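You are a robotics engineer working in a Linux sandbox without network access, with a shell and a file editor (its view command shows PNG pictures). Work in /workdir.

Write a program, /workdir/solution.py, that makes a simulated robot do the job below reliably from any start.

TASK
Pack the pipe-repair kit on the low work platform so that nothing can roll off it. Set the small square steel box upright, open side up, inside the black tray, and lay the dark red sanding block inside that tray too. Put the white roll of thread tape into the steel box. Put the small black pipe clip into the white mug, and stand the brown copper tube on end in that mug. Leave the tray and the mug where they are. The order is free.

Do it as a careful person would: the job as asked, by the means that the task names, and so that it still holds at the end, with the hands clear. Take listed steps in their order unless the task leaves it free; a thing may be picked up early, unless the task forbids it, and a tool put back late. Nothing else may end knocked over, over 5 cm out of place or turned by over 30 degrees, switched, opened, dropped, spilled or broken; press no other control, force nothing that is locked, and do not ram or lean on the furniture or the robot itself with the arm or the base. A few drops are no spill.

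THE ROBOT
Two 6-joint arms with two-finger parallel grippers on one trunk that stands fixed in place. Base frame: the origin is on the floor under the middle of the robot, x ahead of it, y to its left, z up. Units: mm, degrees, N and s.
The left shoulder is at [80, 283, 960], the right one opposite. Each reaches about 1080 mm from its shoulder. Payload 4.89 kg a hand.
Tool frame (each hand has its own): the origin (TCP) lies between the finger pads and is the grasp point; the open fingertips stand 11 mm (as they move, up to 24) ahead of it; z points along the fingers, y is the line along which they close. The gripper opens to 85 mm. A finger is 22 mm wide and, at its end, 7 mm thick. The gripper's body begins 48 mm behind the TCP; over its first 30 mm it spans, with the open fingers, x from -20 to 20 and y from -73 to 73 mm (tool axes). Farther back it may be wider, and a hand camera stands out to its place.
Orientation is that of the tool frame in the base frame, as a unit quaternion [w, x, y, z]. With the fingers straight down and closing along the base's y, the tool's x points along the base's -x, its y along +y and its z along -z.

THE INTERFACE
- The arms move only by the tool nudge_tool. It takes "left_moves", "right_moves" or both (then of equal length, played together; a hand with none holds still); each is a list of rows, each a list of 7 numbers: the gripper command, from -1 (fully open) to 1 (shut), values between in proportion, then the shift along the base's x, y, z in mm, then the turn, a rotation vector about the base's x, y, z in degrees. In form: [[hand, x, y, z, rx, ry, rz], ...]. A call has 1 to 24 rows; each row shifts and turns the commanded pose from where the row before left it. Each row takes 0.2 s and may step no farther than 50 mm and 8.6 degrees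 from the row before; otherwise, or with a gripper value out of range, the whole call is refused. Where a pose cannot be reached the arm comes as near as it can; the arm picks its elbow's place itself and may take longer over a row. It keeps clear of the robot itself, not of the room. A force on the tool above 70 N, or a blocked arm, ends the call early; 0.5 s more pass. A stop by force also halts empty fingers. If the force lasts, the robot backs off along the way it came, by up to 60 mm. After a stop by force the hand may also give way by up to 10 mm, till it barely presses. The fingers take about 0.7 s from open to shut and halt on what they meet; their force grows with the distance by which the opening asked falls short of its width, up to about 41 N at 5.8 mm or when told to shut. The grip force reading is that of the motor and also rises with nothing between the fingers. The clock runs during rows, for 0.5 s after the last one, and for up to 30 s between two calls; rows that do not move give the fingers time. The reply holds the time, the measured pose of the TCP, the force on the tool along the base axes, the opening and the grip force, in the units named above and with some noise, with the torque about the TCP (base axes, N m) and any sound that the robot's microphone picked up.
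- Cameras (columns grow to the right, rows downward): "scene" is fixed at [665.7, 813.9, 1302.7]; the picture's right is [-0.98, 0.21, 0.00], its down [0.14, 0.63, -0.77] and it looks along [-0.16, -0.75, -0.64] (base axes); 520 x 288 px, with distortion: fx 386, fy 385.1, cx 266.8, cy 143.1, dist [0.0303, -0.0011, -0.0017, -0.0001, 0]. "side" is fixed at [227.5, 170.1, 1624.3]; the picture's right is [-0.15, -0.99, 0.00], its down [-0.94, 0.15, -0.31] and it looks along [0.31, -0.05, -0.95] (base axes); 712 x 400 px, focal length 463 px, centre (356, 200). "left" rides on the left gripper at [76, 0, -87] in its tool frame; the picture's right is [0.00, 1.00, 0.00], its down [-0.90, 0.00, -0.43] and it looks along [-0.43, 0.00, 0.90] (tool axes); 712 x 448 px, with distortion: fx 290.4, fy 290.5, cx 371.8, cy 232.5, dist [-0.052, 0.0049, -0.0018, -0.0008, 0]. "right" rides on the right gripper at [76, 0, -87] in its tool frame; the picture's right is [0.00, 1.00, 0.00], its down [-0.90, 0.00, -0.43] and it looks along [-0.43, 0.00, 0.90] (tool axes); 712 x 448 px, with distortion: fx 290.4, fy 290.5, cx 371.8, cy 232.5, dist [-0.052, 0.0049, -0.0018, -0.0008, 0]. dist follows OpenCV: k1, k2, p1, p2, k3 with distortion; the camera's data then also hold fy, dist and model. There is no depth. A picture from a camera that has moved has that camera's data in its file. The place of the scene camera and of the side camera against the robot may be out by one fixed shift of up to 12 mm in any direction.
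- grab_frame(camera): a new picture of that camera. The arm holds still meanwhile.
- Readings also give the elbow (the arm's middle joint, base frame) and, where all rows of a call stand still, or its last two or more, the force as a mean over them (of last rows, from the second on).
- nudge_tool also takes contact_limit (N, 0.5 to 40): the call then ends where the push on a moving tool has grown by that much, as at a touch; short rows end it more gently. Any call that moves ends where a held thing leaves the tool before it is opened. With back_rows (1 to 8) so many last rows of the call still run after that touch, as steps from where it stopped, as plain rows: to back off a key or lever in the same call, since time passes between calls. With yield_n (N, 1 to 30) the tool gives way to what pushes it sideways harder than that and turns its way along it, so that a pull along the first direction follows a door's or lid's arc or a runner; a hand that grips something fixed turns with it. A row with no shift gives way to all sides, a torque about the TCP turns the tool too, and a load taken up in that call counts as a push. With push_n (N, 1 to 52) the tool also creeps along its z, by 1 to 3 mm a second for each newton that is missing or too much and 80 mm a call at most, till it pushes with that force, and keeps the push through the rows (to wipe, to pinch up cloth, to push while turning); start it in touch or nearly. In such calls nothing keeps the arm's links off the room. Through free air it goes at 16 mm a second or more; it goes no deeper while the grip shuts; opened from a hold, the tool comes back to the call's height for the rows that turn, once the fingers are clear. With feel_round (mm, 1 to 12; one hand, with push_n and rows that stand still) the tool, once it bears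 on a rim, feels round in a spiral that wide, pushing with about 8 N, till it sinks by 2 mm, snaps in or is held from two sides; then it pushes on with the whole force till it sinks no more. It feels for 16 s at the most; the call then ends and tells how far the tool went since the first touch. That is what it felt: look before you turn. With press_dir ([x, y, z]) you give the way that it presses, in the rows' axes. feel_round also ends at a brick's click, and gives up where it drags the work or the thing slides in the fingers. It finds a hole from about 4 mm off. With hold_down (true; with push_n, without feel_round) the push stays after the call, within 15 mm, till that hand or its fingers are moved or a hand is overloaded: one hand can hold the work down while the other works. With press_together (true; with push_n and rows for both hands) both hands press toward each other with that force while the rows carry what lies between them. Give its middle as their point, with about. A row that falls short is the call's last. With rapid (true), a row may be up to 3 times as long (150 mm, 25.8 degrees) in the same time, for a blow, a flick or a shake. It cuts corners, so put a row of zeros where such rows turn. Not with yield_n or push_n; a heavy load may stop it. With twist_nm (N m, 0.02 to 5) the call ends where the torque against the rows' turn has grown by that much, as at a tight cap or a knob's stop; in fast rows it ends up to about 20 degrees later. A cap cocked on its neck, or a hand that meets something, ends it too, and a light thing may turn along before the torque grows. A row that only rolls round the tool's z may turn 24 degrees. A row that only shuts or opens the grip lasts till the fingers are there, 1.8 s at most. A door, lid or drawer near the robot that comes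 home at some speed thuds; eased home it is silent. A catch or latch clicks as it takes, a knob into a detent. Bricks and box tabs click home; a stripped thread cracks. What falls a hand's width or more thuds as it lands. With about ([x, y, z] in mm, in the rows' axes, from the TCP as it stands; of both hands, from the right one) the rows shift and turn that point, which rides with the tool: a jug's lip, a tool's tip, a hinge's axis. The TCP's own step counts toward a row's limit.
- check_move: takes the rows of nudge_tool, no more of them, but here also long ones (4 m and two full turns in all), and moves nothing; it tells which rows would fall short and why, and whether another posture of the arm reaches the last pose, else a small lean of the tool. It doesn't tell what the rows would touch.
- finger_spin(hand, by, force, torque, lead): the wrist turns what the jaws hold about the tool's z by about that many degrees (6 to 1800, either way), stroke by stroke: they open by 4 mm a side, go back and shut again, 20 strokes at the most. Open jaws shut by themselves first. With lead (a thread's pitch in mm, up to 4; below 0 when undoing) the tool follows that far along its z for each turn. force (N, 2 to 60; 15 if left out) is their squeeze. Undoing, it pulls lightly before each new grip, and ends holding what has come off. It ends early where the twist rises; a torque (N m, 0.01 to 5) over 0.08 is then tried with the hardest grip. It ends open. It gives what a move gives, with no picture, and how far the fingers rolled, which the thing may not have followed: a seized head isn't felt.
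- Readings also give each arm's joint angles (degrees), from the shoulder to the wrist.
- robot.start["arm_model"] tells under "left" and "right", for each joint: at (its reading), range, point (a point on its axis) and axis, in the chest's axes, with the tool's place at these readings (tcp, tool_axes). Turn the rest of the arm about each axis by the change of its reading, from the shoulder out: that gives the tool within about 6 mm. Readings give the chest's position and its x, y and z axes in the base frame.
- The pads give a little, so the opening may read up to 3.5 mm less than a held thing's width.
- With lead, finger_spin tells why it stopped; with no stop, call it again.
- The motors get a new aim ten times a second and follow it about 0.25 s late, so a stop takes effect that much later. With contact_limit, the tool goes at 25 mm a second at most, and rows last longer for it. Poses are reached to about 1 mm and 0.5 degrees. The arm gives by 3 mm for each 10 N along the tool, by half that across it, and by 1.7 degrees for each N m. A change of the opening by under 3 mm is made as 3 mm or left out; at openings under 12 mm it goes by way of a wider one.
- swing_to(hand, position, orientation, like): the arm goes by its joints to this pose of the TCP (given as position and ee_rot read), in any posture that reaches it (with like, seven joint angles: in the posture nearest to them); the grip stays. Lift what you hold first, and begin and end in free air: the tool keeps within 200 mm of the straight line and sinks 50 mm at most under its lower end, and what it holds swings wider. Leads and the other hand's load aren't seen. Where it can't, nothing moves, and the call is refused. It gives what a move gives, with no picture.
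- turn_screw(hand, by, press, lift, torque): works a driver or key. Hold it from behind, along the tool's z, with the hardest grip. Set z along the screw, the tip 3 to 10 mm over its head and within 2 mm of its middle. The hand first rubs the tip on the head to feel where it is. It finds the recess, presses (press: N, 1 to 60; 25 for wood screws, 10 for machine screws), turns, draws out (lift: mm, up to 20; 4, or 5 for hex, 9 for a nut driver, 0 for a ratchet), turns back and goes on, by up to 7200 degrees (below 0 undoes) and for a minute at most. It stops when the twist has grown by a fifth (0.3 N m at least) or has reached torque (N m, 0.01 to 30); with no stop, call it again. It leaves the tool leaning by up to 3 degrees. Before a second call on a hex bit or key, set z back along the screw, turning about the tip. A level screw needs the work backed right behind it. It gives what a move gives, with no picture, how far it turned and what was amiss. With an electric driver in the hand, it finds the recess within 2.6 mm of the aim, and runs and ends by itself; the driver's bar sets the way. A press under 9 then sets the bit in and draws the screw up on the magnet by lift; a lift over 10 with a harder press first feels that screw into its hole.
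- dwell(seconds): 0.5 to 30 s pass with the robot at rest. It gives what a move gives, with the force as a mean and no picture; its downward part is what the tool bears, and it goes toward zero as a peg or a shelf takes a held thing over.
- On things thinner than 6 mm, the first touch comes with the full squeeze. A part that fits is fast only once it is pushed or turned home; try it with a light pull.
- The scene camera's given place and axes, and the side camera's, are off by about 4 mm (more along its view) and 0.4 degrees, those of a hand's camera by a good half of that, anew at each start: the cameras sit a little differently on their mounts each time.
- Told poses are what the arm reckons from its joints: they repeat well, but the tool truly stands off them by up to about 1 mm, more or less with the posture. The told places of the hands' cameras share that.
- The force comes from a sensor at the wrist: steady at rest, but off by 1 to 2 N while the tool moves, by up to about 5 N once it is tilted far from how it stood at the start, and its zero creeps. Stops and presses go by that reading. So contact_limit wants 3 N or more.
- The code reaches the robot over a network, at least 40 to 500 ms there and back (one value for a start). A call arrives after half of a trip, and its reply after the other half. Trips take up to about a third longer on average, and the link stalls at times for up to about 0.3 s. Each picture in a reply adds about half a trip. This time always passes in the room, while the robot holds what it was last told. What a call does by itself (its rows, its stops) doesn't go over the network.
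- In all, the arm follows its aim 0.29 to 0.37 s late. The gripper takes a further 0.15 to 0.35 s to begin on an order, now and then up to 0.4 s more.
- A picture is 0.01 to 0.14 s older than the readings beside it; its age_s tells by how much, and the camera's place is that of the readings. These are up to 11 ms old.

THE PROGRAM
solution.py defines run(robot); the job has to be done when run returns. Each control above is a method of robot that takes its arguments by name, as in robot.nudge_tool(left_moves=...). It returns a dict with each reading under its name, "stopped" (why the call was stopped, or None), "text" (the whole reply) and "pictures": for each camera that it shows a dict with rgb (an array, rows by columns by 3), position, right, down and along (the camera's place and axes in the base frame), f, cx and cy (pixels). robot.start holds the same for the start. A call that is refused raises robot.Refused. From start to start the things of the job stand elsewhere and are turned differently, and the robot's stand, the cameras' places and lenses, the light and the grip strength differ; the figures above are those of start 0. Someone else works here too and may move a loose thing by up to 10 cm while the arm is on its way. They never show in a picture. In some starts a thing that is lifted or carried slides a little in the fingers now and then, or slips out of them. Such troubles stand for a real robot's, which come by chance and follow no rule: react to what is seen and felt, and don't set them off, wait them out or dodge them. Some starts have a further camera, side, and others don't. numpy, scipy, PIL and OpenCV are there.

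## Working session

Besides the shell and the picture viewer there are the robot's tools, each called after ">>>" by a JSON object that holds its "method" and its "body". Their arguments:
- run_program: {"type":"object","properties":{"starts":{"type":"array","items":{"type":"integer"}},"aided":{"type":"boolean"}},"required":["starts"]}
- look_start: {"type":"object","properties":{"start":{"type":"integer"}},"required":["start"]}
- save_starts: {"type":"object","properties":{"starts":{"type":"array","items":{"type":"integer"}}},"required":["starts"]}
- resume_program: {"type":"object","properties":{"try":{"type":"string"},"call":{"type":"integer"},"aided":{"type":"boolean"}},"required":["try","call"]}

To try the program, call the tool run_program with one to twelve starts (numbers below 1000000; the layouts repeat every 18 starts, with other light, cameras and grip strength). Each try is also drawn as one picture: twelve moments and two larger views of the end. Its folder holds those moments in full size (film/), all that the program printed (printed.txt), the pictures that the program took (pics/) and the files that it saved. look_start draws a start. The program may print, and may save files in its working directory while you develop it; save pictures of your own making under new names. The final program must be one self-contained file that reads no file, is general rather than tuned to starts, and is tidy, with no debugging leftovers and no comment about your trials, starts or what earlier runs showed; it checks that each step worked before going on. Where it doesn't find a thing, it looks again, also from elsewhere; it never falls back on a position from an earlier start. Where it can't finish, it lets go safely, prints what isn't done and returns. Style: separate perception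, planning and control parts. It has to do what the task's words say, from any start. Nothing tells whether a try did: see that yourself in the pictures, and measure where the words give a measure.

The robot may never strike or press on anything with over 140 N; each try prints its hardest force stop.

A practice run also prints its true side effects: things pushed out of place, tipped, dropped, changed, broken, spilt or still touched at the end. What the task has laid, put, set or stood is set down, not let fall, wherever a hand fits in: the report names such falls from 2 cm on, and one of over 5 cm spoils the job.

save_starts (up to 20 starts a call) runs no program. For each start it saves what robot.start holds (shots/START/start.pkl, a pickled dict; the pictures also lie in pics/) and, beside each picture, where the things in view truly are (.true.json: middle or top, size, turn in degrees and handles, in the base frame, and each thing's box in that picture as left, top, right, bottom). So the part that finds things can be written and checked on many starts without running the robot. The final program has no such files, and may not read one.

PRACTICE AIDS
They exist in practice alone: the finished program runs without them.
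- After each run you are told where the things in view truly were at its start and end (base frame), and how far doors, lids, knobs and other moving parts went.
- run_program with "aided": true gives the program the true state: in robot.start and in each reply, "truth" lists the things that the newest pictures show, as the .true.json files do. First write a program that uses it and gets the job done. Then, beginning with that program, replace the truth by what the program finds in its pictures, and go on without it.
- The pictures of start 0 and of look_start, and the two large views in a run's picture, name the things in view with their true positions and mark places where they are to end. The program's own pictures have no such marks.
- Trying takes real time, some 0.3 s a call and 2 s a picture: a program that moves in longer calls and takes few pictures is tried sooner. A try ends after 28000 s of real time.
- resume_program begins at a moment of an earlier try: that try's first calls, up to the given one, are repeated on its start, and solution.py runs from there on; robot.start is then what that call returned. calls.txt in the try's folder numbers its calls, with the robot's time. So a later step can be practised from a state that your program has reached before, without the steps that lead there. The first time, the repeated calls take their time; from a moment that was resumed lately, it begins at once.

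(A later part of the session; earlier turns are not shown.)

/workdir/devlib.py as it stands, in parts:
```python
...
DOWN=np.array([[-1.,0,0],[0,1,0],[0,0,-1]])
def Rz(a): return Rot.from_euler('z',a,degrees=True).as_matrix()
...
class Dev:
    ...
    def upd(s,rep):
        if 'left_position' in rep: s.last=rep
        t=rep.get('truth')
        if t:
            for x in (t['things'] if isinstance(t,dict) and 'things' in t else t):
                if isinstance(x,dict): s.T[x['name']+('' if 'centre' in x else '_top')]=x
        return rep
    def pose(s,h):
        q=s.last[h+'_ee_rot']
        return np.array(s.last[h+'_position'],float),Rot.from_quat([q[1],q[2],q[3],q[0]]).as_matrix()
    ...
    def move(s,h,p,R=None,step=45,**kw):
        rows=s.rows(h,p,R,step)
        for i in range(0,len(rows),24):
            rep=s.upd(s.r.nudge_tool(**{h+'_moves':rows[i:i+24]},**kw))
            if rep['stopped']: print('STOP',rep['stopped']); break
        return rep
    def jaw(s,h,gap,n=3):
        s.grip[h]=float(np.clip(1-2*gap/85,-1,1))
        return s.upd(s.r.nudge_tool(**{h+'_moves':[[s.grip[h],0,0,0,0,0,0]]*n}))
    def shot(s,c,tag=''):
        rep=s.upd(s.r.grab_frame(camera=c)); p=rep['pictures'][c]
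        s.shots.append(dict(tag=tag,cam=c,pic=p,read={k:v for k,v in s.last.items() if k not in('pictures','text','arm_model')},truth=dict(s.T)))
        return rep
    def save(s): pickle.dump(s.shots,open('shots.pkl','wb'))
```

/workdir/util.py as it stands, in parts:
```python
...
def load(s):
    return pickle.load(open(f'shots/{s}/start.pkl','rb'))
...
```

>>> {"method": "run_program", "body": {"starts": [0], "aided": true}}

```text
start 0: the program ran to its end; ended at 70 s after 49 calls; force stops 0; side effects: ptfe is still touched; back box is still touched; picture: runs/003_start0/film.png
truly, at the start (base frame, mm): steel back box middle [616.0, -11.0, 581.0], turned 120.0 degrees; tray top [600.0, 209.0, 573.0], turned 55.0 degrees; abrasive block middle [715.0, 54.0, 581.0], turned -45.0 degrees; thread tape roll middle [536.0, 44.0, 577.0], turned -65.0 degrees; steel back box top [616.0, -11.0, 572.0], turned 120.0 degrees; 20 mm black clip middle [794.0, 10.0, 575.0], turned 106.0 degrees; site mug top [484.0, 327.0, 575.0], turned 176.0 degrees; tarnished copper pipe middle [844.0, -139.0, 582.0], turned -98.0 degrees; patterned mug middle [466.0, 329.0, 622.0], turned 176.0 degrees; paperwork tray middle [600.0, 209.0, 586.0], turned 55.0 degrees
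truly, at the end (base frame, mm): steel back box middle [616.0, -11.0, 664.0], turned 120.0 degrees; tray top [599.0, 207.0, 575.0], turned 55.0 degrees; abrasive block middle [713.0, 51.0, 583.0], turned -45.0 degrees; thread tape roll middle [617.0, -11.0, 663.0], turned -66.0 degrees; steel back box top [616.0, -11.0, 654.0], turned 120.0 degrees; 20 mm black clip middle [789.0, 9.0, 576.0], turned 105.0 degrees; site mug top [485.0, 327.0, 577.0], turned 178.0 degrees; tarnished copper pipe middle [842.0, -142.0, 583.0], turned -98.0 degrees; paperwork tray middle [599.0, 207.0, 588.0], turned 55.0 degrees; hop-up platform middle [612.0, 85.0, 287.0], turned -60.0 degrees; patterned mug middle [467.0, 329.0, 624.0], turned 178.0 degrees; half-used plaster sack middle [578.0, -117.0, 272.0], turned -41.0 degrees
p_z': [569.0, 582.0]} {'name': 'patterned mug', 'centre': [468.0, 329.0, 624.0], 'size': [125.0, 86.0, 105.0], 'yaw': 176.0, 'tilt': 0, 'foot_top_z': [570.0, 677.0], 'handles': [[412.0, 333.0, 631.0]]}
opened [483.7, 327.6, 654.0] gap 12.0 gf 0.0 F [0.7, 0.0, 0.6] [-0.01, 0.04, -0.01] None
{'name': '20 mm black clip', 'centre': [789.0, 9.0, 576.0], 'size': [28.0, 26.0, 12.0], 'yaw': 105.0, 'tilt': 1, 'foot_top_z': [569.0, 582.0]} {'name': 'patterned mug', 'centre': [467.0, 329.0, 624.0], 'size': [125.0, 86.0, 105.0], 'yaw': 178.0, 'tilt': 1, 'foot_top_z': [570.0, 677.0], 'handles': [[412.0, 331.0, 631.0]]}
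tape shut [535.4, 43.1, 597.1] gap 51.5 gf 40.4 F [0.4, 0.2, 0.2] [-0.01, 0.04, 0.02] None
STOP stopped in row 8 (right hand): the force on the tool changed by as much as was asked; the commanded pose now lies on the row's line, as far along as the tool got
tape down (off 4) [614.3, -7.2, 617.6] gap 51.5 gf 40.6 F [0.8, 0.4, 1.4] [-0.01, 0.04, -0.02] stopped in row 8 (right hand): the force on the tool changed by as much as was asked; the commanded pose now lies on the row's line, as far along as the tool got
{'name': 'thread tape roll', 'centre': [615.0, -8.0, 601.0], 'size': [52.0, 52.0, 16.0], 'yaw': -66.0, 'tilt': 1, 'foot_top_z': [592.0, 609.0]} {'name': 'steel back box', 'centre': [616.0, -11.0, 584.0], 'size': [72.0, 72.0, 25.0], 'yaw': 120.0, 'tilt': 1, 'foot_top_z': [571.0, 597.0]}
STOP stopped in row 15 (right hand): the force on the tool changed by as much as was asked; the commanded pose now lies on the row's line, as far along as the tool got
tape down (off 0) [616.2, -11.1, 600.7] gap 51.5 gf 40.6 F [0.6, 0.3, 1.2] [0.0, 0.06, 0.02] stopped in row 15 (right hand): the force on the tool changed by as much as was asked; the commanded pose now lies on the row's line, as far along as the tool got
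{'name': 'thread tape roll', 'centre': [617.0, -12.0, 584.0], 'size': [52.0, 52.0, 16.0], 'yaw': -66.0, 'tilt': 1, 'foot_top_z': [575.0, 592.0]} {'name': 'steel back box', 'centre': [616.0, -11.0, 584.0], 'size': [72.0, 72.0, 25.0], 'yaw': 120.0, 'tilt': 1, 'foot_top_z': [571.0, 597.0]}
open [616.1, -11.1, 600.6] gap 55.2 gf 0.0 F [0.6, 0.0, 0.2] [0.0, 0.08, 0.02] None
{'name': 'thread tape roll', 'centre': [617.0, -11.0, 663.0], 'size': [52.0, 52.0, 16.0], 'yaw': -66.0, 'tilt': 1, 'foot_top_z': [655.0, 672.0]} {'name': 'steel back box', 'centre': [616.0, -11.0, 664.0], 'size': [72.0, 72.0, 25.0], 'yaw': 120.0, 'tilt': 1, 'foot_top_z': [651.0, 677.0]}
```

```bash
cd /workdir && grep -v "^{" runs/003_start0/printed.txt | cut -c1-150; python3 -c "
import pickle,cv2,numpy as np
S=pickle.load(open('runs/003_start0/shots.pkl','rb'))
print([s['tag'] for s in S])
ims=[cv2.resize(s['pic']['rgb'][...,::-1],(534,336),interpolation=cv2.INTER_AREA) for s in S]
cv2.imwrite('view/a.jpg',np.vstack([np.hstack(ims[0:3]),np.hstack([ims[4],ims[6],ims[8]])]),[1,92])
"
```

```text
STOP stopped in row 12 (right hand): the force on the tool changed by as much as was asked; the commanded pose now lies on the row's line, as far alon
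touch 85 tip 11.1 [720.0, -110.4, 580.4] gap 85.2 gf 0.5 F [1.3, 0.8, 1.7] [-0.08, 0.07, 0.03] stopped in row 12 (right hand): the force on the tool c
STOP stopped in row 8 (right hand): the force on the tool changed by as much as was asked; the commanded pose now lies on the row's line, as far along
touch 50 tip 21.1 [720.9, -110.4, 590.9] gap 50.5 gf 0.2 F [1.0, 0.4, 1.7] [-0.03, 0.0, 0.03] stopped in row 8 (right hand): the force on the tool cha
STOP stopped in row 7 (right hand): the force on the tool changed by as much as was asked; the commanded pose now lies on the row's line, as far along
touch 26 tip 23.9 [720.3, -109.3, 593.9] gap 26.5 gf 0.2 F [0.8, 0.2, 1.1] [-0.02, 0.03, 0.01] stopped in row 7 (right hand): the force on the tool ch
STOP stopped in row 7 (right hand): the force on the tool changed by as much as was asked; the commanded pose now lies on the row's line, as far along
touch 0 tip 24.1 [720.0, -109.9, 594.4] gap 0.0 gf 30.4 F [0.8, 0.4, 1.2] [0.01, 0.01, 0.0] stopped in row 7 (right hand): the force on the tool chang
above [786.0, 18.7, 611.7] gap 12.8 gf 0.2 F [0.3, 0.2, 0.2] [-0.02, 0.03, 0.02] None
STOP stopped in row 5 (right hand): the force on the tool changed by as much as was asked; the commanded pose now lies on the row's line, as far along
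clip down [785.9, 18.4, 605.7] gap 12.8 gf 0.1 F [0.3, 0.0, 1.0] [-0.01, 0.02, 0.03] stopped in row 5 (right hand): the force on the tool changed by a
clip shut [785.8, 18.4, 605.8] gap 0.0 gf 32.2 F [0.5, 0.3, -0.1] [-0.03, 0.05, 0.02] None
clip up [785.5, 19.5, 740.2] gap 0.0 gf 32.8 F [0.2, 0.1, -0.3] [-0.02, 0.02, 0.01] None
over mug [484.5, 327.1, 739.6] gap 0.0 gf 32.8 F [0.3, 0.0, 0.1] [-0.01, 0.03, 0.0] None
STOP stopped in row 15 (right hand): the force on the tool changed by as much as was asked; the commanded pose now lies on the row's line, as far alon
in mug [484.7, 327.2, 645.5] gap 0.0 gf 30.8 F [0.8, -0.3, 1.5] [0.01, 0.03, -0.01] stopped in row 15 (right hand): the force on the tool changed by a
opened [483.7, 327.6, 654.0] gap 12.0 gf 0.0 F [0.7, 0.0, 0.6] [-0.01, 0.04, -0.01] None
tape shut [535.4, 43.1, 597.1] gap 51.5 gf 40.4 F [0.4, 0.2, 0.2] [-0.01, 0.04, 0.02] None
STOP stopped in row 8 (right hand): the force on the tool changed by as much as was asked; the commanded pose now lies on the row's line, as far along
tape down (off 4) [614.3, -7.2, 617.6] gap 51.5 gf 40.6 F [0.8, 0.4, 1.4] [-0.01, 0.04, -0.02] stopped in row 8 (right hand): the force on the tool ch
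STOP stopped in row 15 (right hand): the force on the tool changed by as much as was asked; the commanded pose now lies on the row's line, as far alon
tape down (off 0) [616.2, -11.1, 600.7] gap 51.5 gf 40.6 F [0.6, 0.3, 1.2] [0.0, 0.06, 0.02] stopped in row 15 (right hand): the force on the tool cha
open [616.1, -11.1, 600.6] gap 55.2 gf 0.0 F [0.6, 0.0, 0.2] [0.0, 0.08, 0.02] None
['clip above', 'clip down', 'clip up', 'mug', 'mug in', 'mug after', 'tape over', 'tape down', 'tape down', 'tape after']
```

View /workdir/view/a.jpg

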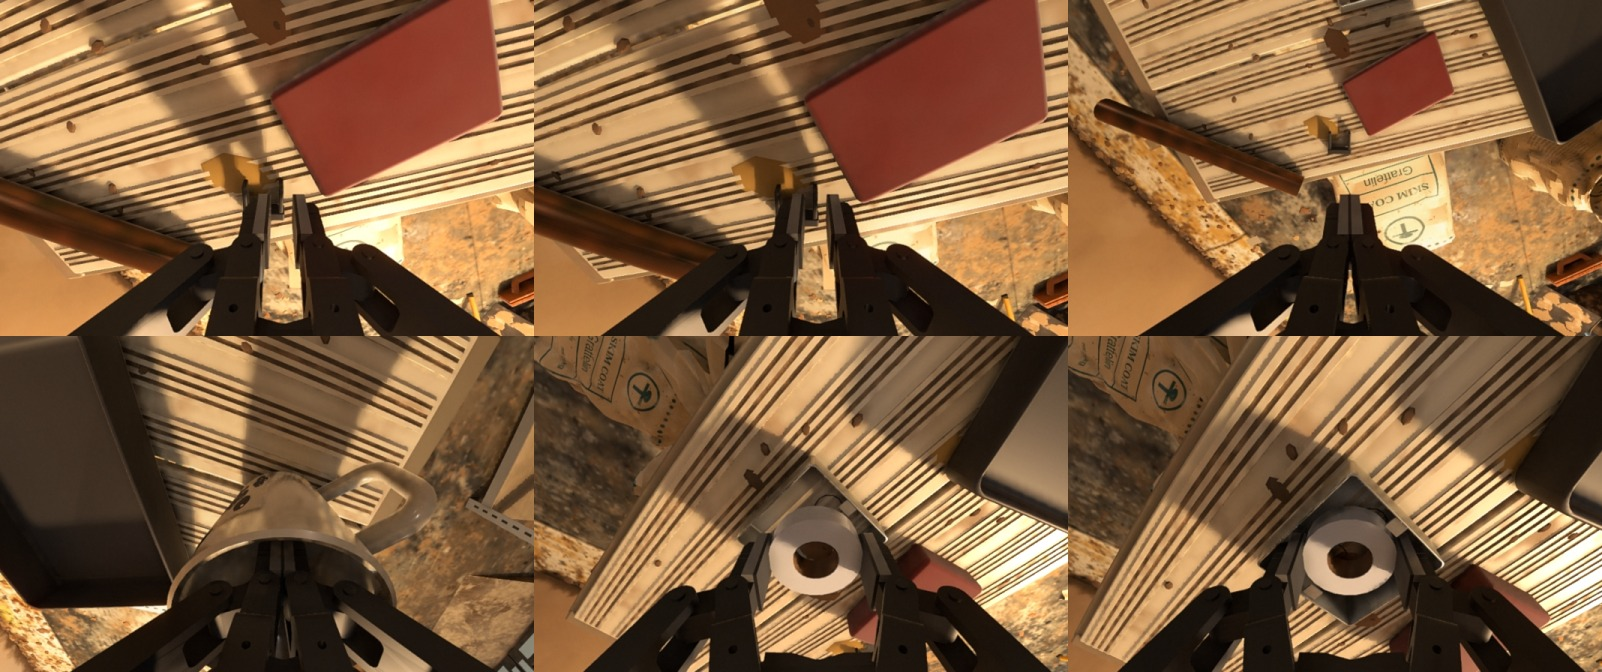

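```bash
cd /workdir && python3 -c "
import pickle,cv2,numpy as np
S=pickle.load(open('runs/003_start0/shots.pkl','rb'))
for s in S:
    T=s['truth']; print(s['tag'],s['read']['clock'],[(k[:8],T[k]['centre'],T[k]['tilt']) for k in T if 'centre' in T[k]])
print([ (k,v) for k,v in T.items() if 'hop' in k or 'sack' in k])
"; ls runs/003_start0/film; cat runs/003_start0/calls.txt | head -24 | tr '\n' ';'
```

```text
clip above 28.7 [('steel ba', [616.0, -11.0, 583.0], 1), ('abrasive', [713.0, 52.0, 582.0], 1), ('thread t', [536.0, 44.0, 579.0], 1), ('20 mm bl', [791.0, 8.0, 575.0], 1), ('tarnishe', [842.0, -141.0, 583.0], 1), ('patterne', [469.0, 329.0, 623.0], 1), ('paperwor', [599.0, 207.0, 587.0], 1), ('hop-up p', [616.0, 88.0, 286.0], 1), ('half-use', [578.0, -117.0, 272.0], 0)]
clip down 30.3 [('steel ba', [616.0, -11.0, 583.0], 1), ('abrasive', [713.0, 52.0, 582.0], 1), ('thread t', [536.0, 44.0, 579.0], 1), ('20 mm bl', [791.0, 8.0, 575.0], 0), ('tarnishe', [842.0, -141.0, 583.0], 1), ('patterne', [469.0, 329.0, 623.0], 1), ('paperwor', [599.0, 207.0, 587.0], 1), ('hop-up p', [616.0, 87.0, 286.0], 1), ('half-use', [578.0, -117.0, 272.0], 0)]
clip up 33.5 [('steel ba', [616.0, -11.0, 583.0], 1), ('abrasive', [713.0, 52.0, 582.0], 1), ('thread t', [536.0, 44.0, 579.0], 1), ('20 mm bl', [791.0, 10.0, 575.0], 1), ('tarnishe', [842.0, -141.0, 583.0], 1), ('patterne', [469.0, 329.0, 623.0], 1), ('paperwor', [599.0, 207.0, 587.0], 1), ('hop-up p', [616.0, 87.0, 286.0], 1), ('half-use', [578.0, -117.0, 272.0], 0)]
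mug 37.4 [('steel ba', [616.0, -11.0, 583.0], 1), ('abrasive', [713.0, 52.0, 582.0], 1), ('thread t', [536.0, 44.0, 579.0], 1), ('20 mm bl', [791.0, 10.0, 575.0], 1), ('tarnishe', [842.0, -141.0, 583.0], 1), ('patterne', [469.0, 329.0, 623.0], 1), ('paperwor', [599.0, 207.0, 587.0], 1), ('hop-up p', [616.0, 87.0, 286.0], 1), ('half-use', [578.0, -117.0, 272.0], 0)]
mug in 41.1 [('steel ba', [616.0, -11.0, 584.0], 1), ('abrasive', [713.0, 52.0, 582.0], 1), ('thread t', [537.0, 44.0, 580.0], 1), ('20 mm bl', [790.0, 10.0, 575.0], 1), ('tarnishe', [842.0, -141.0, 583.0], 1), ('patterne', [468.0, 329.0, 624.0], 0), ('paperwor', [599.0, 207.0, 588.0], 1), ('hop-up p', [614.0, 87.0, 286.0], 1), ('half-use', [578.0, -117.0, 272.0], 0)]
mug after 47.2 [('steel ba', [617.0, -11.0, 584.0], 1), ('abrasive', [713.0, 51.0, 583.0], 1), ('thread t', [537.0, 44.0, 580.0], 1), ('20 mm bl', [789.0, 9.0, 576.0], 1), ('tarnishe', [842.0, -142.0, 583.0], 1), ('patterne', [467.0, 329.0, 624.0], 1), ('paperwor', [599.0, 207.0, 588.0], 1), ('hop-up p', [613.0, 86.0, 287.0], 1), ('half-use', [578.0, -117.0, 272.0], 0)]
tape over 59.5 [('steel ba', [617.0, -11.0, 584.0], 1), ('abrasive', [713.0, 51.0, 583.0], 1), ('thread t', [615.0, -8.0, 613.0], 1), ('20 mm bl', [789.0, 9.0, 576.0], 1), ('tarnishe', [842.0, -142.0, 583.0], 1), ('patterne', [467.0, 329.0, 624.0], 1), ('paperwor', [599.0, 207.0, 588.0], 1), ('hop-up p', [613.0, 86.0, 287.0], 1), ('half-use', [578.0, -117.0, 272.0], 0)]
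tape down 61.9 [('steel ba', [616.0, -11.0, 584.0], 1), ('abrasive', [713.0, 51.0, 583.0], 1), ('thread t', [615.0, -8.0, 601.0], 1), ('20 mm bl', [789.0, 9.0, 576.0], 1), ('tarnishe', [842.0, -142.0, 583.0], 1), ('patterne', [467.0, 329.0, 624.0], 1), ('paperwor', [599.0, 207.0, 588.0], 1), ('hop-up p', [612.0, 85.0, 287.0], 1), ('half-use', [578.0, -117.0, 272.0], 0)]
tape down 67.3 [('steel ba', [616.0, -11.0, 584.0], 1), ('abrasive', [713.0, 51.0, 583.0], 1), ('thread t', [617.0, -12.0, 584.0], 1), ('20 mm bl', [789.0, 9.0, 576.0], 1), ('tarnishe', [842.0, -142.0, 583.0], 1), ('patterne', [467.0, 329.0, 624.0], 1), ('paperwor', [599.0, 207.0, 588.0], 1), ('hop-up p', [612.0, 85.0, 287.0], 1), ('half-use', [578.0, -117.0, 272.0], 0)]
tape after 70.2 [('steel ba', [616.0, -11.0, 664.0], 1), ('abrasive', [713.0, 51.0, 583.0], 1), ('thread t', [617.0, -11.0, 663.0], 1), ('20 mm bl', [789.0, 9.0, 576.0], 1), ('tarnishe', [842.0, -142.0, 583.0], 1), ('patterne', [467.0, 329.0, 624.0], 1), ('paperwor', [599.0, 207.0, 588.0], 1), ('hop-up p', [612.0, 85.0, 287.0], 1), ('half-use', [578.0, -117.0, 272.0], 0)]
[('hop-up platform', {'name': 'hop-up platform', 'centre': [612.0, 85.0, 287.0], 'size': [972.0, 406.0, 568.0], 'yaw': -60.0, 'tilt': 1, 'foot_top_z': [0.0, 574.0]}), ('half-used plaster sack', {'name': 'half-used plaster sack', 'centre': [578.0, -117.0, 272.0], 'size': [347.0, 236.0, 543.0], 'yaw': -41.0, 'tilt': 0, 'foot_top_z': [0.0, 543.0]})]
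00_0s.png
01_6s.png
02_12s.png
03_19s.png
04_24s.png
05_30s.png
06_42s.png
07_47s.png
08_55s.png
09_62s.png
10_67s.png
11_70s.png
1 1.9 s nudge_tool;2 4.6 s nudge_tool;3 5.9 s nudge_tool;4 9.0 s nudge_tool;5 9.9 s nudge_tool;6 11.8 s nudge_tool;7 14.0 s nudge_tool;8 14.9 s nudge_tool;9 16.6 s nudge_tool;10 18.5 s nudge_tool;11 19.5 s nudge_tool;12 21.4 s nudge_tool;13 23.3 s nudge_tool;14 24.4 s nudge_tool;15 26.1 s nudge_tool;16 27.6 s nudge_tool;17 28.7 s nudge_tool;18 28.8 s grab_frame;19 30.3 s nudge_tool;20 30.4 s grab_frame;21 32.2 s nudge_tool;22 33.5 s nudge_tool;23 33.5 s grab_frame;24 36.3 s nudge_tool;
```

View /workdir/runs/003_start0/film.png

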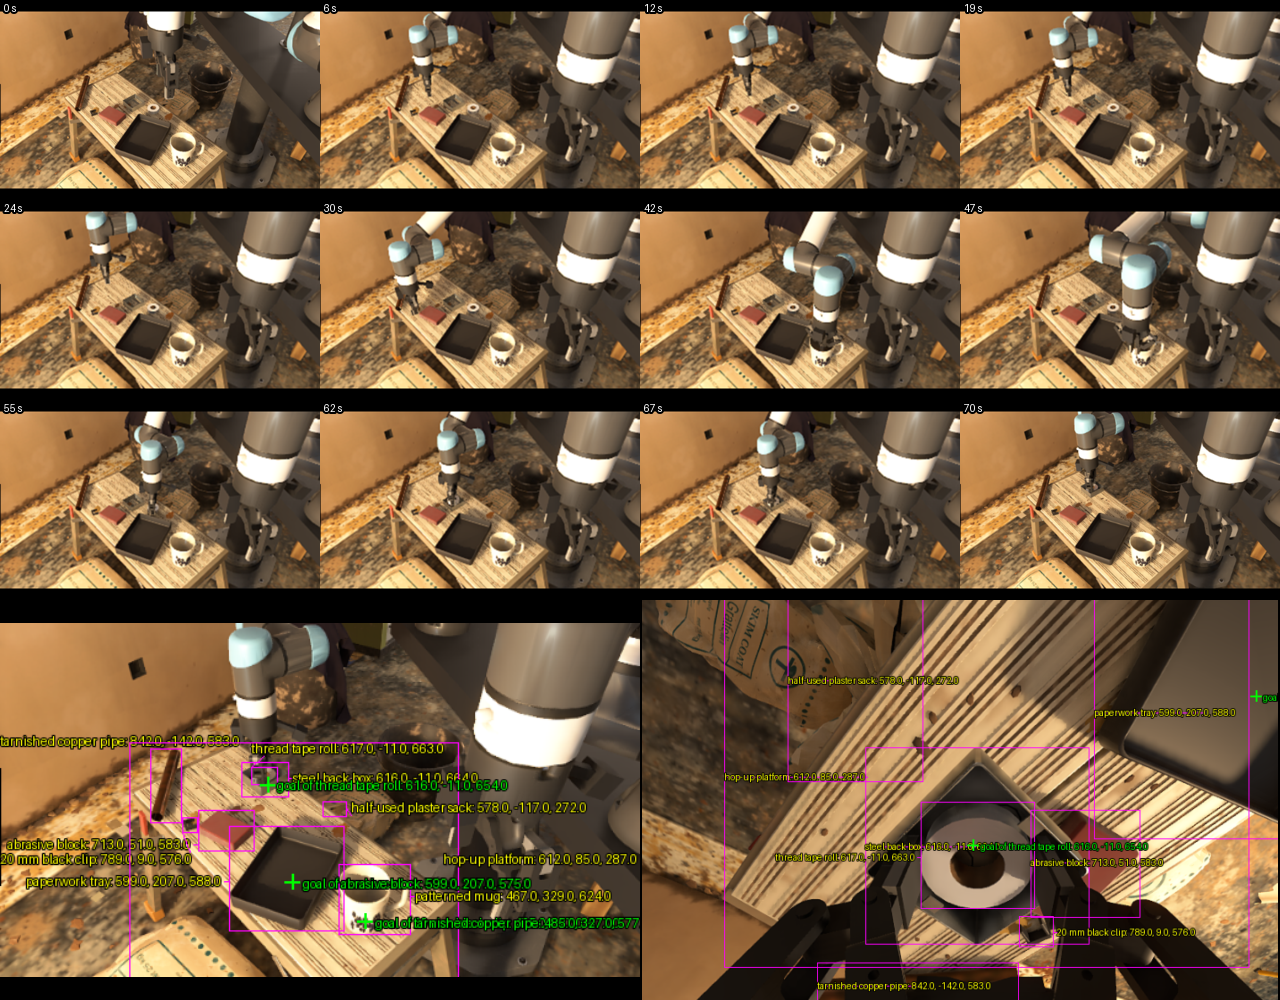

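```bash
cd /workdir && cat devlib.py > solution.py; cat >> solution.py <<'EOF'
def tip(g): return 11+np.sqrt(57.5**2-(g/2-5.7)**2)-np.sqrt(57.5**2-(42.6-5.7)**2)
def run(robot):
    d=Dev(robot); T=dict(d.T)
    def st(h,tag): print(tag,d.last['clock'],d.last[h+'_position'],'gap',d.last[h+'_finger_gap'],'gf',d.last[h+'_grip_force'],'F',d.last[h+'_ft_force'],d.last[h+'_wrist_torque'],(d.last['stopped'] or '')[:20],d.last.get('sound'),flush=True)
    def tr(*n): print('   ',[(k[:9],d.T[k]['centre'],d.T[k]['yaw'],d.T[k]['tilt'],d.T[k]['foot_top_z']) for k in d.T if 'centre' in d.T[k] and any(a in k for a in n)])
    h='right'; d.move('left',[450,550,950],DOWN)
    # room in the box
    b=np.array(T['steel back box']['centre']); yaw=T['steel back box']['yaw']
    R=Rz((yaw+45+45)%90-45)@DOWN
    d.jaw(h,45); d.move(h,[b[0],b[1],660],R)
    for depth in (3,8,12):
        d.jaw(h,48); d.move(h,[b[0],b[1],594-depth+tip(54)],R,step=10); d.jaw(h,66); st(h,'box depth %d'%depth)
    d.jaw(h,45); d.move(h,[b[0],b[1],660],R); d.shot(h,'box'); tr('steel','hop')
    # clip outer grip
    c=np.array(T['20 mm black clip']['centre']); yaw=T['20 mm black clip']['yaw']
    for k in (0,1):
        R=Rz((yaw+90*k+90)%180-90)@DOWN
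        d.jaw(h,45); d.move(h,[c[0],c[1],660],R); d.move(h,[c[0],c[1],569+24+6],R,step=20)
        d.jaw(h,0); st(h,'clip shut %d'%k); d.shot(h,'clip'); tr('clip','hop')
    d.move(h,[c[0],c[1],740],R); st(h,'clip up'); d.shot(h,'clip up'); tr('clip','hop')
    m=np.array(T['site mug_top']['top'])
    R=Rz(50)@DOWN
    d.move(h,[m[0],m[1],740],R); st(h,'over mug'); d.move(h,[m[0],m[1],680],R,step=15)
    d.move(h,[m[0],m[1],640],R,step=1.7,contact_limit=3); st(h,'in mug'); d.shot(h,'mug in'); tr('clip','mug','hop')
    p,_=d.pose(h); d.move(h,p+[0,0,4],R); d.jaw(h,d.last[h+'_finger_gap']+4); st(h,'opened'); print(d.last['text'])
    d.move(h,[m[0],m[1],740],R); d.move(h,m+Rz(50)@[70,0,0]+[0,0,150],R); d.shot(h,'mug after'); tr('clip','mug','hop')
    # tube
    c=np.array(T['tarnished copper pipe']['centre']); yaw=T['tarnished copper pipe']['yaw']
    a=Rz(yaw)[:,0]
    if a@(c-[60,-420,582])<0: a=-a; yaw+=180
    al=40
    z=np.cos(np.radians(al))*np.array([0,0,-1.])+np.sin(np.radians(al))*a
    x=np.sin(np.radians(al))*np.array([0,0,1.])+np.cos(np.radians(al))*a
    R=np.c_[x,np.cross(z,x),z]
    g=c-a*25; g[2]=569+2.5+tip(28)*np.cos(np.radians(al))+11*np.sin(np.radians(al)); g-=a*(g[2]-583)*np.tan(np.radians(al))
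    d.jaw(h,50); d.move(h,[700,-100,760],Rz(-60)@DOWN); d.move(h,g+[0,0,100],R); st(h,'over tube'); print(d.last['right_joint angles']); d.shot(h,'over tube')
    d.move(h,g,R,step=15); d.jaw(h,0); st(h,'tube shut'); d.shot(h,'tube shut'); tr('pipe','hop')
    d.move(h,g+[0,0,60],R,step=15); st(h,'tube up'); d.shot(h,'tube up'); tr('pipe','hop')
    off=R.T@(c+a*120-g); print(off)
    hh=m-[60,-420,0]; hh[2]=0; hh/=np.linalg.norm(hh)
    z2=np.cos(np.radians(al))*hh+np.sin(np.radians(al))*np.array([0,0,-1.]); x2=-np.sin(np.radians(al))*hh+np.cos(np.radians(al))*np.array([0,0,-1.])
    R2=np.c_[x2,np.cross(z2,x2),z2]
    d.move(h,[700,0,860],R); d.move(h,[680,50,860],R2); st(h,'upright'); print(d.last['right_joint angles']); d.shot(h,'upright'); tr('pipe')
    cl=np.array(d.T['20 mm black clip']['centre'])-m; cl[2]=0; spot=m-cl/max(np.linalg.norm(cl),.1)*14
    d.move(h,spot+[0,0,125]-R2@off,R2); d.shot(h,'tube over mug'); tr('pipe','mug'); print(d.last['right_joint angles'])
    d.move(h,spot+[0,0,25]-R2@off,R2,step=10)
    d.move(h,spot+[0,0,-10]-R2@off,R2,step=1.5,contact_limit=3); st(h,'tube down'); d.shot(h,'tube down'); tr('pipe','mug','clip','hop')
    d.jaw(h,60); st(h,'open'); p,_=d.pose(h); d.move(h,p-z2*70,R2,step=15); d.shot(h,'tube after'); tr('pipe','mug','clip','hop')
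    d.upd(robot.dwell(seconds=3)); d.shot(h,'tube after'); tr('pipe','mug','clip','hop')
    d.save()
EOF
```

```text
(no output)
```

>>> {"method": "run_program", "body": {"starts": [2], "aided": true}}

```text
start 2: the program ran to its end; ended at 107 s after 73 calls; force stops 0; side effects: none; picture: runs/004_start2/film.png
truly, at the start (base frame, mm): steel back box middle [630.0, -53.0, 581.0], turned -45.0 degrees; tray top [607.0, 143.0, 573.0], turned -45.0 degrees; abrasive block middle [742.0, 48.0, 581.0], turned -147.0 degrees; thread tape roll middle [882.0, -119.0, 577.0], turned -12.0 degrees; steel back box top [630.0, -53.0, 572.0], turned -45.0 degrees; 20 mm black clip middle [869.0, -36.0, 575.0], turned 89.0 degrees; site mug top [451.0, 245.0, 575.0], turned 27.0 degrees; tarnished copper pipe middle [800.0, -200.0, 582.0], turned -38.0 degrees; patterned mug middle [468.0, 253.0, 622.0], turned 27.0 degrees; paperwork tray middle [607.0, 143.0, 586.0], turned -45.0 degrees
truly, at the end (base frame, mm): steel back box middle [630.0, -56.0, 587.0], turned -45.0 degrees; tray top [609.0, 141.0, 577.0], turned -46.0 degrees; abrasive block middle [740.0, 44.0, 584.0], turned -148.0 degrees; thread tape roll middle [877.0, -125.0, 578.0], turned -13.0 degrees; steel back box top [630.0, -56.0, 578.0], turned -45.0 degrees; 20 mm black clip middle [451.0, 238.0, 587.0], turned 165.0 degrees; site mug top [446.0, 240.0, 581.0], turned 27.0 degrees; tarnished copper pipe middle [794.0, -205.0, 586.0], turned -38.0 degrees; paperwork tray middle [609.0, 142.0, 590.0], turned -46.0 degrees; hop-up platform middle [640.0, 44.0, 289.0], turned -60.0 degrees; patterned mug middle [463.0, 249.0, 627.0], turned 27.0 degrees
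ht_finger_gap: 31.9
right_grip_force: 0.0
right_joint angles: [49.6, 60.7, 0.0, 71.4, 131.8, 90.2, -0.2]
right_elbow: [295.0, -132.8, 1168.0]
right joints allow a turn about the tool's z of: [170.0, -170.0]
chest position: [-0.0, -0.0, 959.9]
chest axes: [[1.0, 0.0, 0.0], [0.0, 1.0, 0.0], [0.0, 0.0, 1.0]]
    [('20 mm bla', [451.0, 238.0, 587.0], 165.0, 1, [580.0, 593.0]), ('patterned', [463.0, 249.0, 627.0], 27.0, 1, [573.0, 681.0]), ('hop-up pl', [640.0, 44.0, 289.0], -60.0, 1, [0.0, 578.0])]
over tube 68.7 [748.3, -151.7, 717.1] gap 50.1 gf 0.1 F [0.4, -0.9, 1.6] [0.12, 0.23, 0.04]  None
[15.4, 53.2, 0.0, 97.4, 179.9, 103.8, 175.5]
tube shut 72.1 [748.4, -153.6, 715.1] gap 0.0 gf 28.0 F [0.5, -0.7, 1.5] [0.1, 0.21, 0.03]  None
    [('tarnished', [794.0, -205.0, 586.0], -38.0, 1, [572.0, 601.0]), ('hop-up pl', [640.0, 44.0, 289.0], -60.0, 1, [0.0, 578.0])]
tube up 73.3 [748.2, -154.6, 715.0] gap 0.0 gf 27.9 F [0.1, -0.7, 2.1] [0.1, 0.2, 0.02]  None
    [('tarnished', [794.0, -205.0, 586.0], -38.0, 1, [572.0, 601.0]), ('hop-up pl', [640.0, 44.0, 289.0], -60.0, 1, [0.0, 578.0])]
[ 1.10433657e+02 -3.06377104e-15  1.11987891e+02]
upright 75.4 [748.3, -154.5, 717.3] gap 0.0 gf 28.1 F [0.9, -0.2, 0.9] [0.03, 0.21, 0.0]  None
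[15.1, 53.2, 0.0, 98.0, 181.2, 103.5, 175.3]
    [('tarnished', [794.0, -205.0, 586.0], -38.0, 1, [572.0, 601.0])]
    [('tarnished', [794.0, -205.0, 586.0], -38.0, 1, [572.0, 601.0]), ('patterned', [463.0, 249.0, 627.0], 27.0, 1, [573.0, 681.0])]
[15.2, 53.2, 0.0, 98.0, 181.2, 103.6, 175.4]
tube down 99.1 [727.6, -144.1, 717.8] gap 0.0 gf 28.3 F [1.2, -1.3, 0.7] [0.15, 0.24, 0.05]  None
    [('20 mm bla', [451.0, 238.0, 587.0], 165.0, 1, [580.0, 593.0]), ('tarnished', [794.0, -205.0, 586.0], -38.0, 1, [572.0, 601.0]), ('patterned', [463.0, 249.0, 627.0], 27.0, 1, [573.0, 681.0]), ('hop-up pl', [640.0, 44.0, 289.0], -60.0, 1, [0.0, 578.0])]
open 101.5 [726.7, -144.2, 718.0] gap 60.5 gf 0.1 F [1.1, -0.7, 1.5] [0.07, 0.28, 0.03]  None
    [('20 mm bla', [451.0, 238.0, 587.0], 165.0, 1, [580.0, 593.0]), ('tarnished', [794.0, -205.0, 586.0], -38.0, 1, [572.0, 601.0]), ('patterned', [463.0, 249.0, 627.0], 27.0, 1, [573.0, 681.0]), ('hop-up pl', [640.0, 44.0, 289.0], -60.0, 1, [0.0, 578.0])]
    [('20 mm bla', [451.0, 238.0, 587.0], 165.0, 1, [580.0, 593.0]), ('tarnished', [794.0, -205.0, 586.0], -38.0, 1, [572.0, 601.0]), ('patterned', [463.0, 249.0, 627.0], 27.0, 1, [573.0, 681.0]), ('hop-up pl', [640.0, 44.0, 289.0], -60.0, 1, [0.0, 578.0])]
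```

```bash
cd /workdir && cat runs/004_start2/printed.txt | cut -c1-330 | grep -v "^left\|^chest"; python3 -c "
import pickle,cv2,numpy as np
S=pickle.load(open('runs/004_start2/shots.pkl','rb'))
print([s['tag'] for s in S])
ims=[cv2.resize(s['pic']['rgb'][...,::-1],(534,336),interpolation=cv2.INTER_AREA) for s in S]
cv2.imwrite('view/a.jpg',np.vstack([np.hstack(ims[3:6]),np.hstack(ims[6:9]),np.hstack(ims[10:13])]),[1,92])
"
```

```text
box depth 3 12.3 [630.1, -53.3, 611.4] gap 66.4 gf 0.1 F [0.4, -0.3, 0.9] [0.06, 0.06, -0.02]  None
box depth 8 17.7 [628.5, -53.1, 602.1] gap 66.9 gf 0.1 F [0.8, -0.8, 2.7] [0.14, 0.05, -0.04]  None
box depth 12 23.1 [630.2, -53.4, 604.4] gap 67.5 gf 0.2 F [1.4, 1.3, 4.1] [-0.06, 0.18, 0.01]  None
    [('steel bac', [630.0, -55.0, 586.0], -45.0, 1, [573.0, 599.0]), ('hop-up pl', [643.0, 47.0, 288.0], -60.0, 1, [0.0, 576.0])]
clip shut 0 34.3 [869.5, -35.9, 599.2] gap 26.0 gf 38.6 F [0.0, -0.9, 0.7] [0.13, 0.01, 0.0]  None
    [('20 mm bla', [870.0, -42.0, 576.0], 88.0, 2, [569.0, 582.0]), ('hop-up pl', [643.0, 47.0, 288.0], -60.0, 1, [0.0, 576.0])]
clip shut 1 43.3 [869.0, -36.1, 599.5] gap 28.0 gf 38.7 F [1.0, 0.0, 0.1] [0.02, 0.14, 0.0]  None
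    [('20 mm bla', [870.0, -36.0, 575.0], 89.0, 4, [568.0, 583.0]), ('hop-up pl', [643.0, 47.0, 288.0], -60.0, 1, [0.0, 576.0])]
clip up 45.1 [868.9, -35.8, 739.8] gap 28.0 gf 38.7 F [0.9, -0.4, 0.0] [0.07, 0.11, -0.02]  None
    [('20 mm bla', [870.0, -36.0, 716.0], 89.0, 5, [708.0, 723.0]), ('hop-up pl', [643.0, 47.0, 288.0], -60.0, 1, [0.0, 576.0])]
over mug 48.5 [450.8, 244.5, 739.8] gap 28.0 gf 38.3 F [0.9, 0.7, -0.2] [-0.09, 0.14, -0.02]  None
STOP stopped in row 15 (right hand): the force on the tool changed by as much as was asked; the commanded pose now lies on the row's line, as far along as the tool got
in mug 54.0 [451.3, 245.1, 659.6] gap 28.0 gf 38.8 F [1.3, -0.1, 2.3] [0.02, 0.12, -0.02] stopped in row 15 (r None
    [('20 mm bla', [451.0, 246.0, 635.0], 140.0, 4, [628.0, 643.0]), ('patterned', [463.0, 249.0, 627.0], 27.0, 1, [573.0, 681.0]), ('hop-up pl', [641.0, 45.0, 289.0], -60.0, 1, [0.0, 577.0])]
opened 57.2 [451.3, 245.2, 662.9] gap 31.9 gf 0.0 F [-0.2, 0.1, -0.1] [-0.02, -0.03, -0.02]  None
clock: 57.2
right_position: [451.3, 245.2, 662.9]
right_ee_rot: [-0.002, -0.421, 0.907, -0.003]
right_ft_force: [-0.2, 0.1, -0.1]
right_mean force: [-0.29, 0.12, 0.07]
right_wrist_torque: [-0.02, -0.03, -0.02]
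right_finger_gap: 31.9
right_grip_force: 0.0
right_joint angles: [49.6, 60.7, 0.0, 71.4, 131.8, 90.2, -0.2]
right_elbow: [295.0, -132.8, 1168.0]
right joints allow a turn about the tool's z of: [170.0, -170.0]
    [('20 mm bla', [451.0, 238.0, 587.0], 165.0, 1, [580.0, 593.0]), ('patterned', [463.0, 249.0, 627.0], 27.0, 1, [573.0, 681.0]), ('hop-up pl', [640.0, 44.0, 289.0], -60.0, 1, [0.0, 578.0])]
over tube 68.7 [748.3, -151.7, 717.1] gap 50.1 gf 0.1 F [0.4, -0.9, 1.6] [0.12, 0.23, 0.04]  None
[15.4, 53.2, 0.0, 97.4, 179.9, 103.8, 175.5]
tube shut 72.1 [748.4, -153.6, 715.1] gap 0.0 gf 28.0 F [0.5, -0.7, 1.5] [0.1, 0.21, 0.03]  None
    [('tarnished', [794.0, -205.0, 586.0], -38.0, 1, [572.0, 601.0]), ('hop-up pl', [640.0, 44.0, 289.0], -60.0, 1, [0.0, 578.0])]
tube up 73.3 [748.2, -154.6, 715.0] gap 0.0 gf 27.9 F [0.1, -0.7, 2.1] [0.1, 0.2, 0.02]  None
    [('tarnished', [794.0, -205.0, 586.0], -38.0, 1, [572.0, 601.0]), ('hop-up pl', [640.0, 44.0, 289.0], -60.0, 1, [0.0, 578.0])]
[ 1.10433657e+02 -3.06377104e-15  1.11987891e+02]
upright 75.4 [748.3, -154.5, 717.3] gap 0.0 gf 28.1 F [0.9, -0.2, 0.9] [0.03, 0.21, 0.0]  None
[15.1, 53.2, 0.0, 98.0, 181.2, 103.5, 175.3]
    [('tarnished', [794.0, -205.0, 586.0], -38.0, 1, [572.0, 601.0])]
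    [('tarnished', [794.0, -205.0, 586.0], -38.0, 1, [572.0, 601.0]), ('patterned', [463.0, 249.0, 627.0], 27.0, 1, [573.0, 681.0])]
[15.2, 53.2, 0.0, 98.0, 181.2, 103.6, 175.4]
tube down 99.1 [727.6, -144.1, 717.8] gap 0.0 gf 28.3 F [1.2, -1.3, 0.7] [0.15, 0.24, 0.05]  None
    [('20 mm bla', [451.0, 238.0, 587.0], 165.0, 1, [580.0, 593.0]), ('tarnished', [794.0, -205.0, 586.0], -38.0, 1, [572.0, 601.0]), ('patterned', [463.0, 249.0, 627.0], 27.0, 1, [573.0, 681.0]), ('hop-up pl', [640.0, 44.0, 289.0], -60.0, 1, [0.0, 578.0])]
open 101.5 [726.7, -144.2, 718.0] gap 60.5 gf 0.1 F [1.1, -0.7, 1.5] [0.07, 0.28, 0.03]  None
    [('20 mm bla', [451.0, 238.0, 587.0], 165.0, 1, [580.0, 593.0]), ('tarnished', [794.0, -205.0, 586.0], -38.0, 1, [572.0, 601.0]), ('patterned', [463.0, 249.0, 627.0], 27.0, 1, [573.0, 681.0]), ('hop-up pl', [640.0, 44.0, 289.0], -60.0, 1, [0.0, 578.0])]
    [('20 mm bla', [451.0, 238.0, 587.0], 165.0, 1, [580.0, 593.0]), ('tarnished', [794.0, -205.0, 586.0], -38.0, 1, [572.0, 601.0]), ('patterned', [463.0, 249.0, 627.0], 27.0, 1, [573.0, 681.0]), ('hop-up pl', [640.0, 44.0, 289.0], -60.0, 1, [0.0, 578.0])]
['box', 'clip', 'clip', 'clip up', 'mug in', 'mug after', 'over tube', 'tube shut', 'tube up', 'upright', 'tube over mug', 'tube down', 'tube after', 'tube after']
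```

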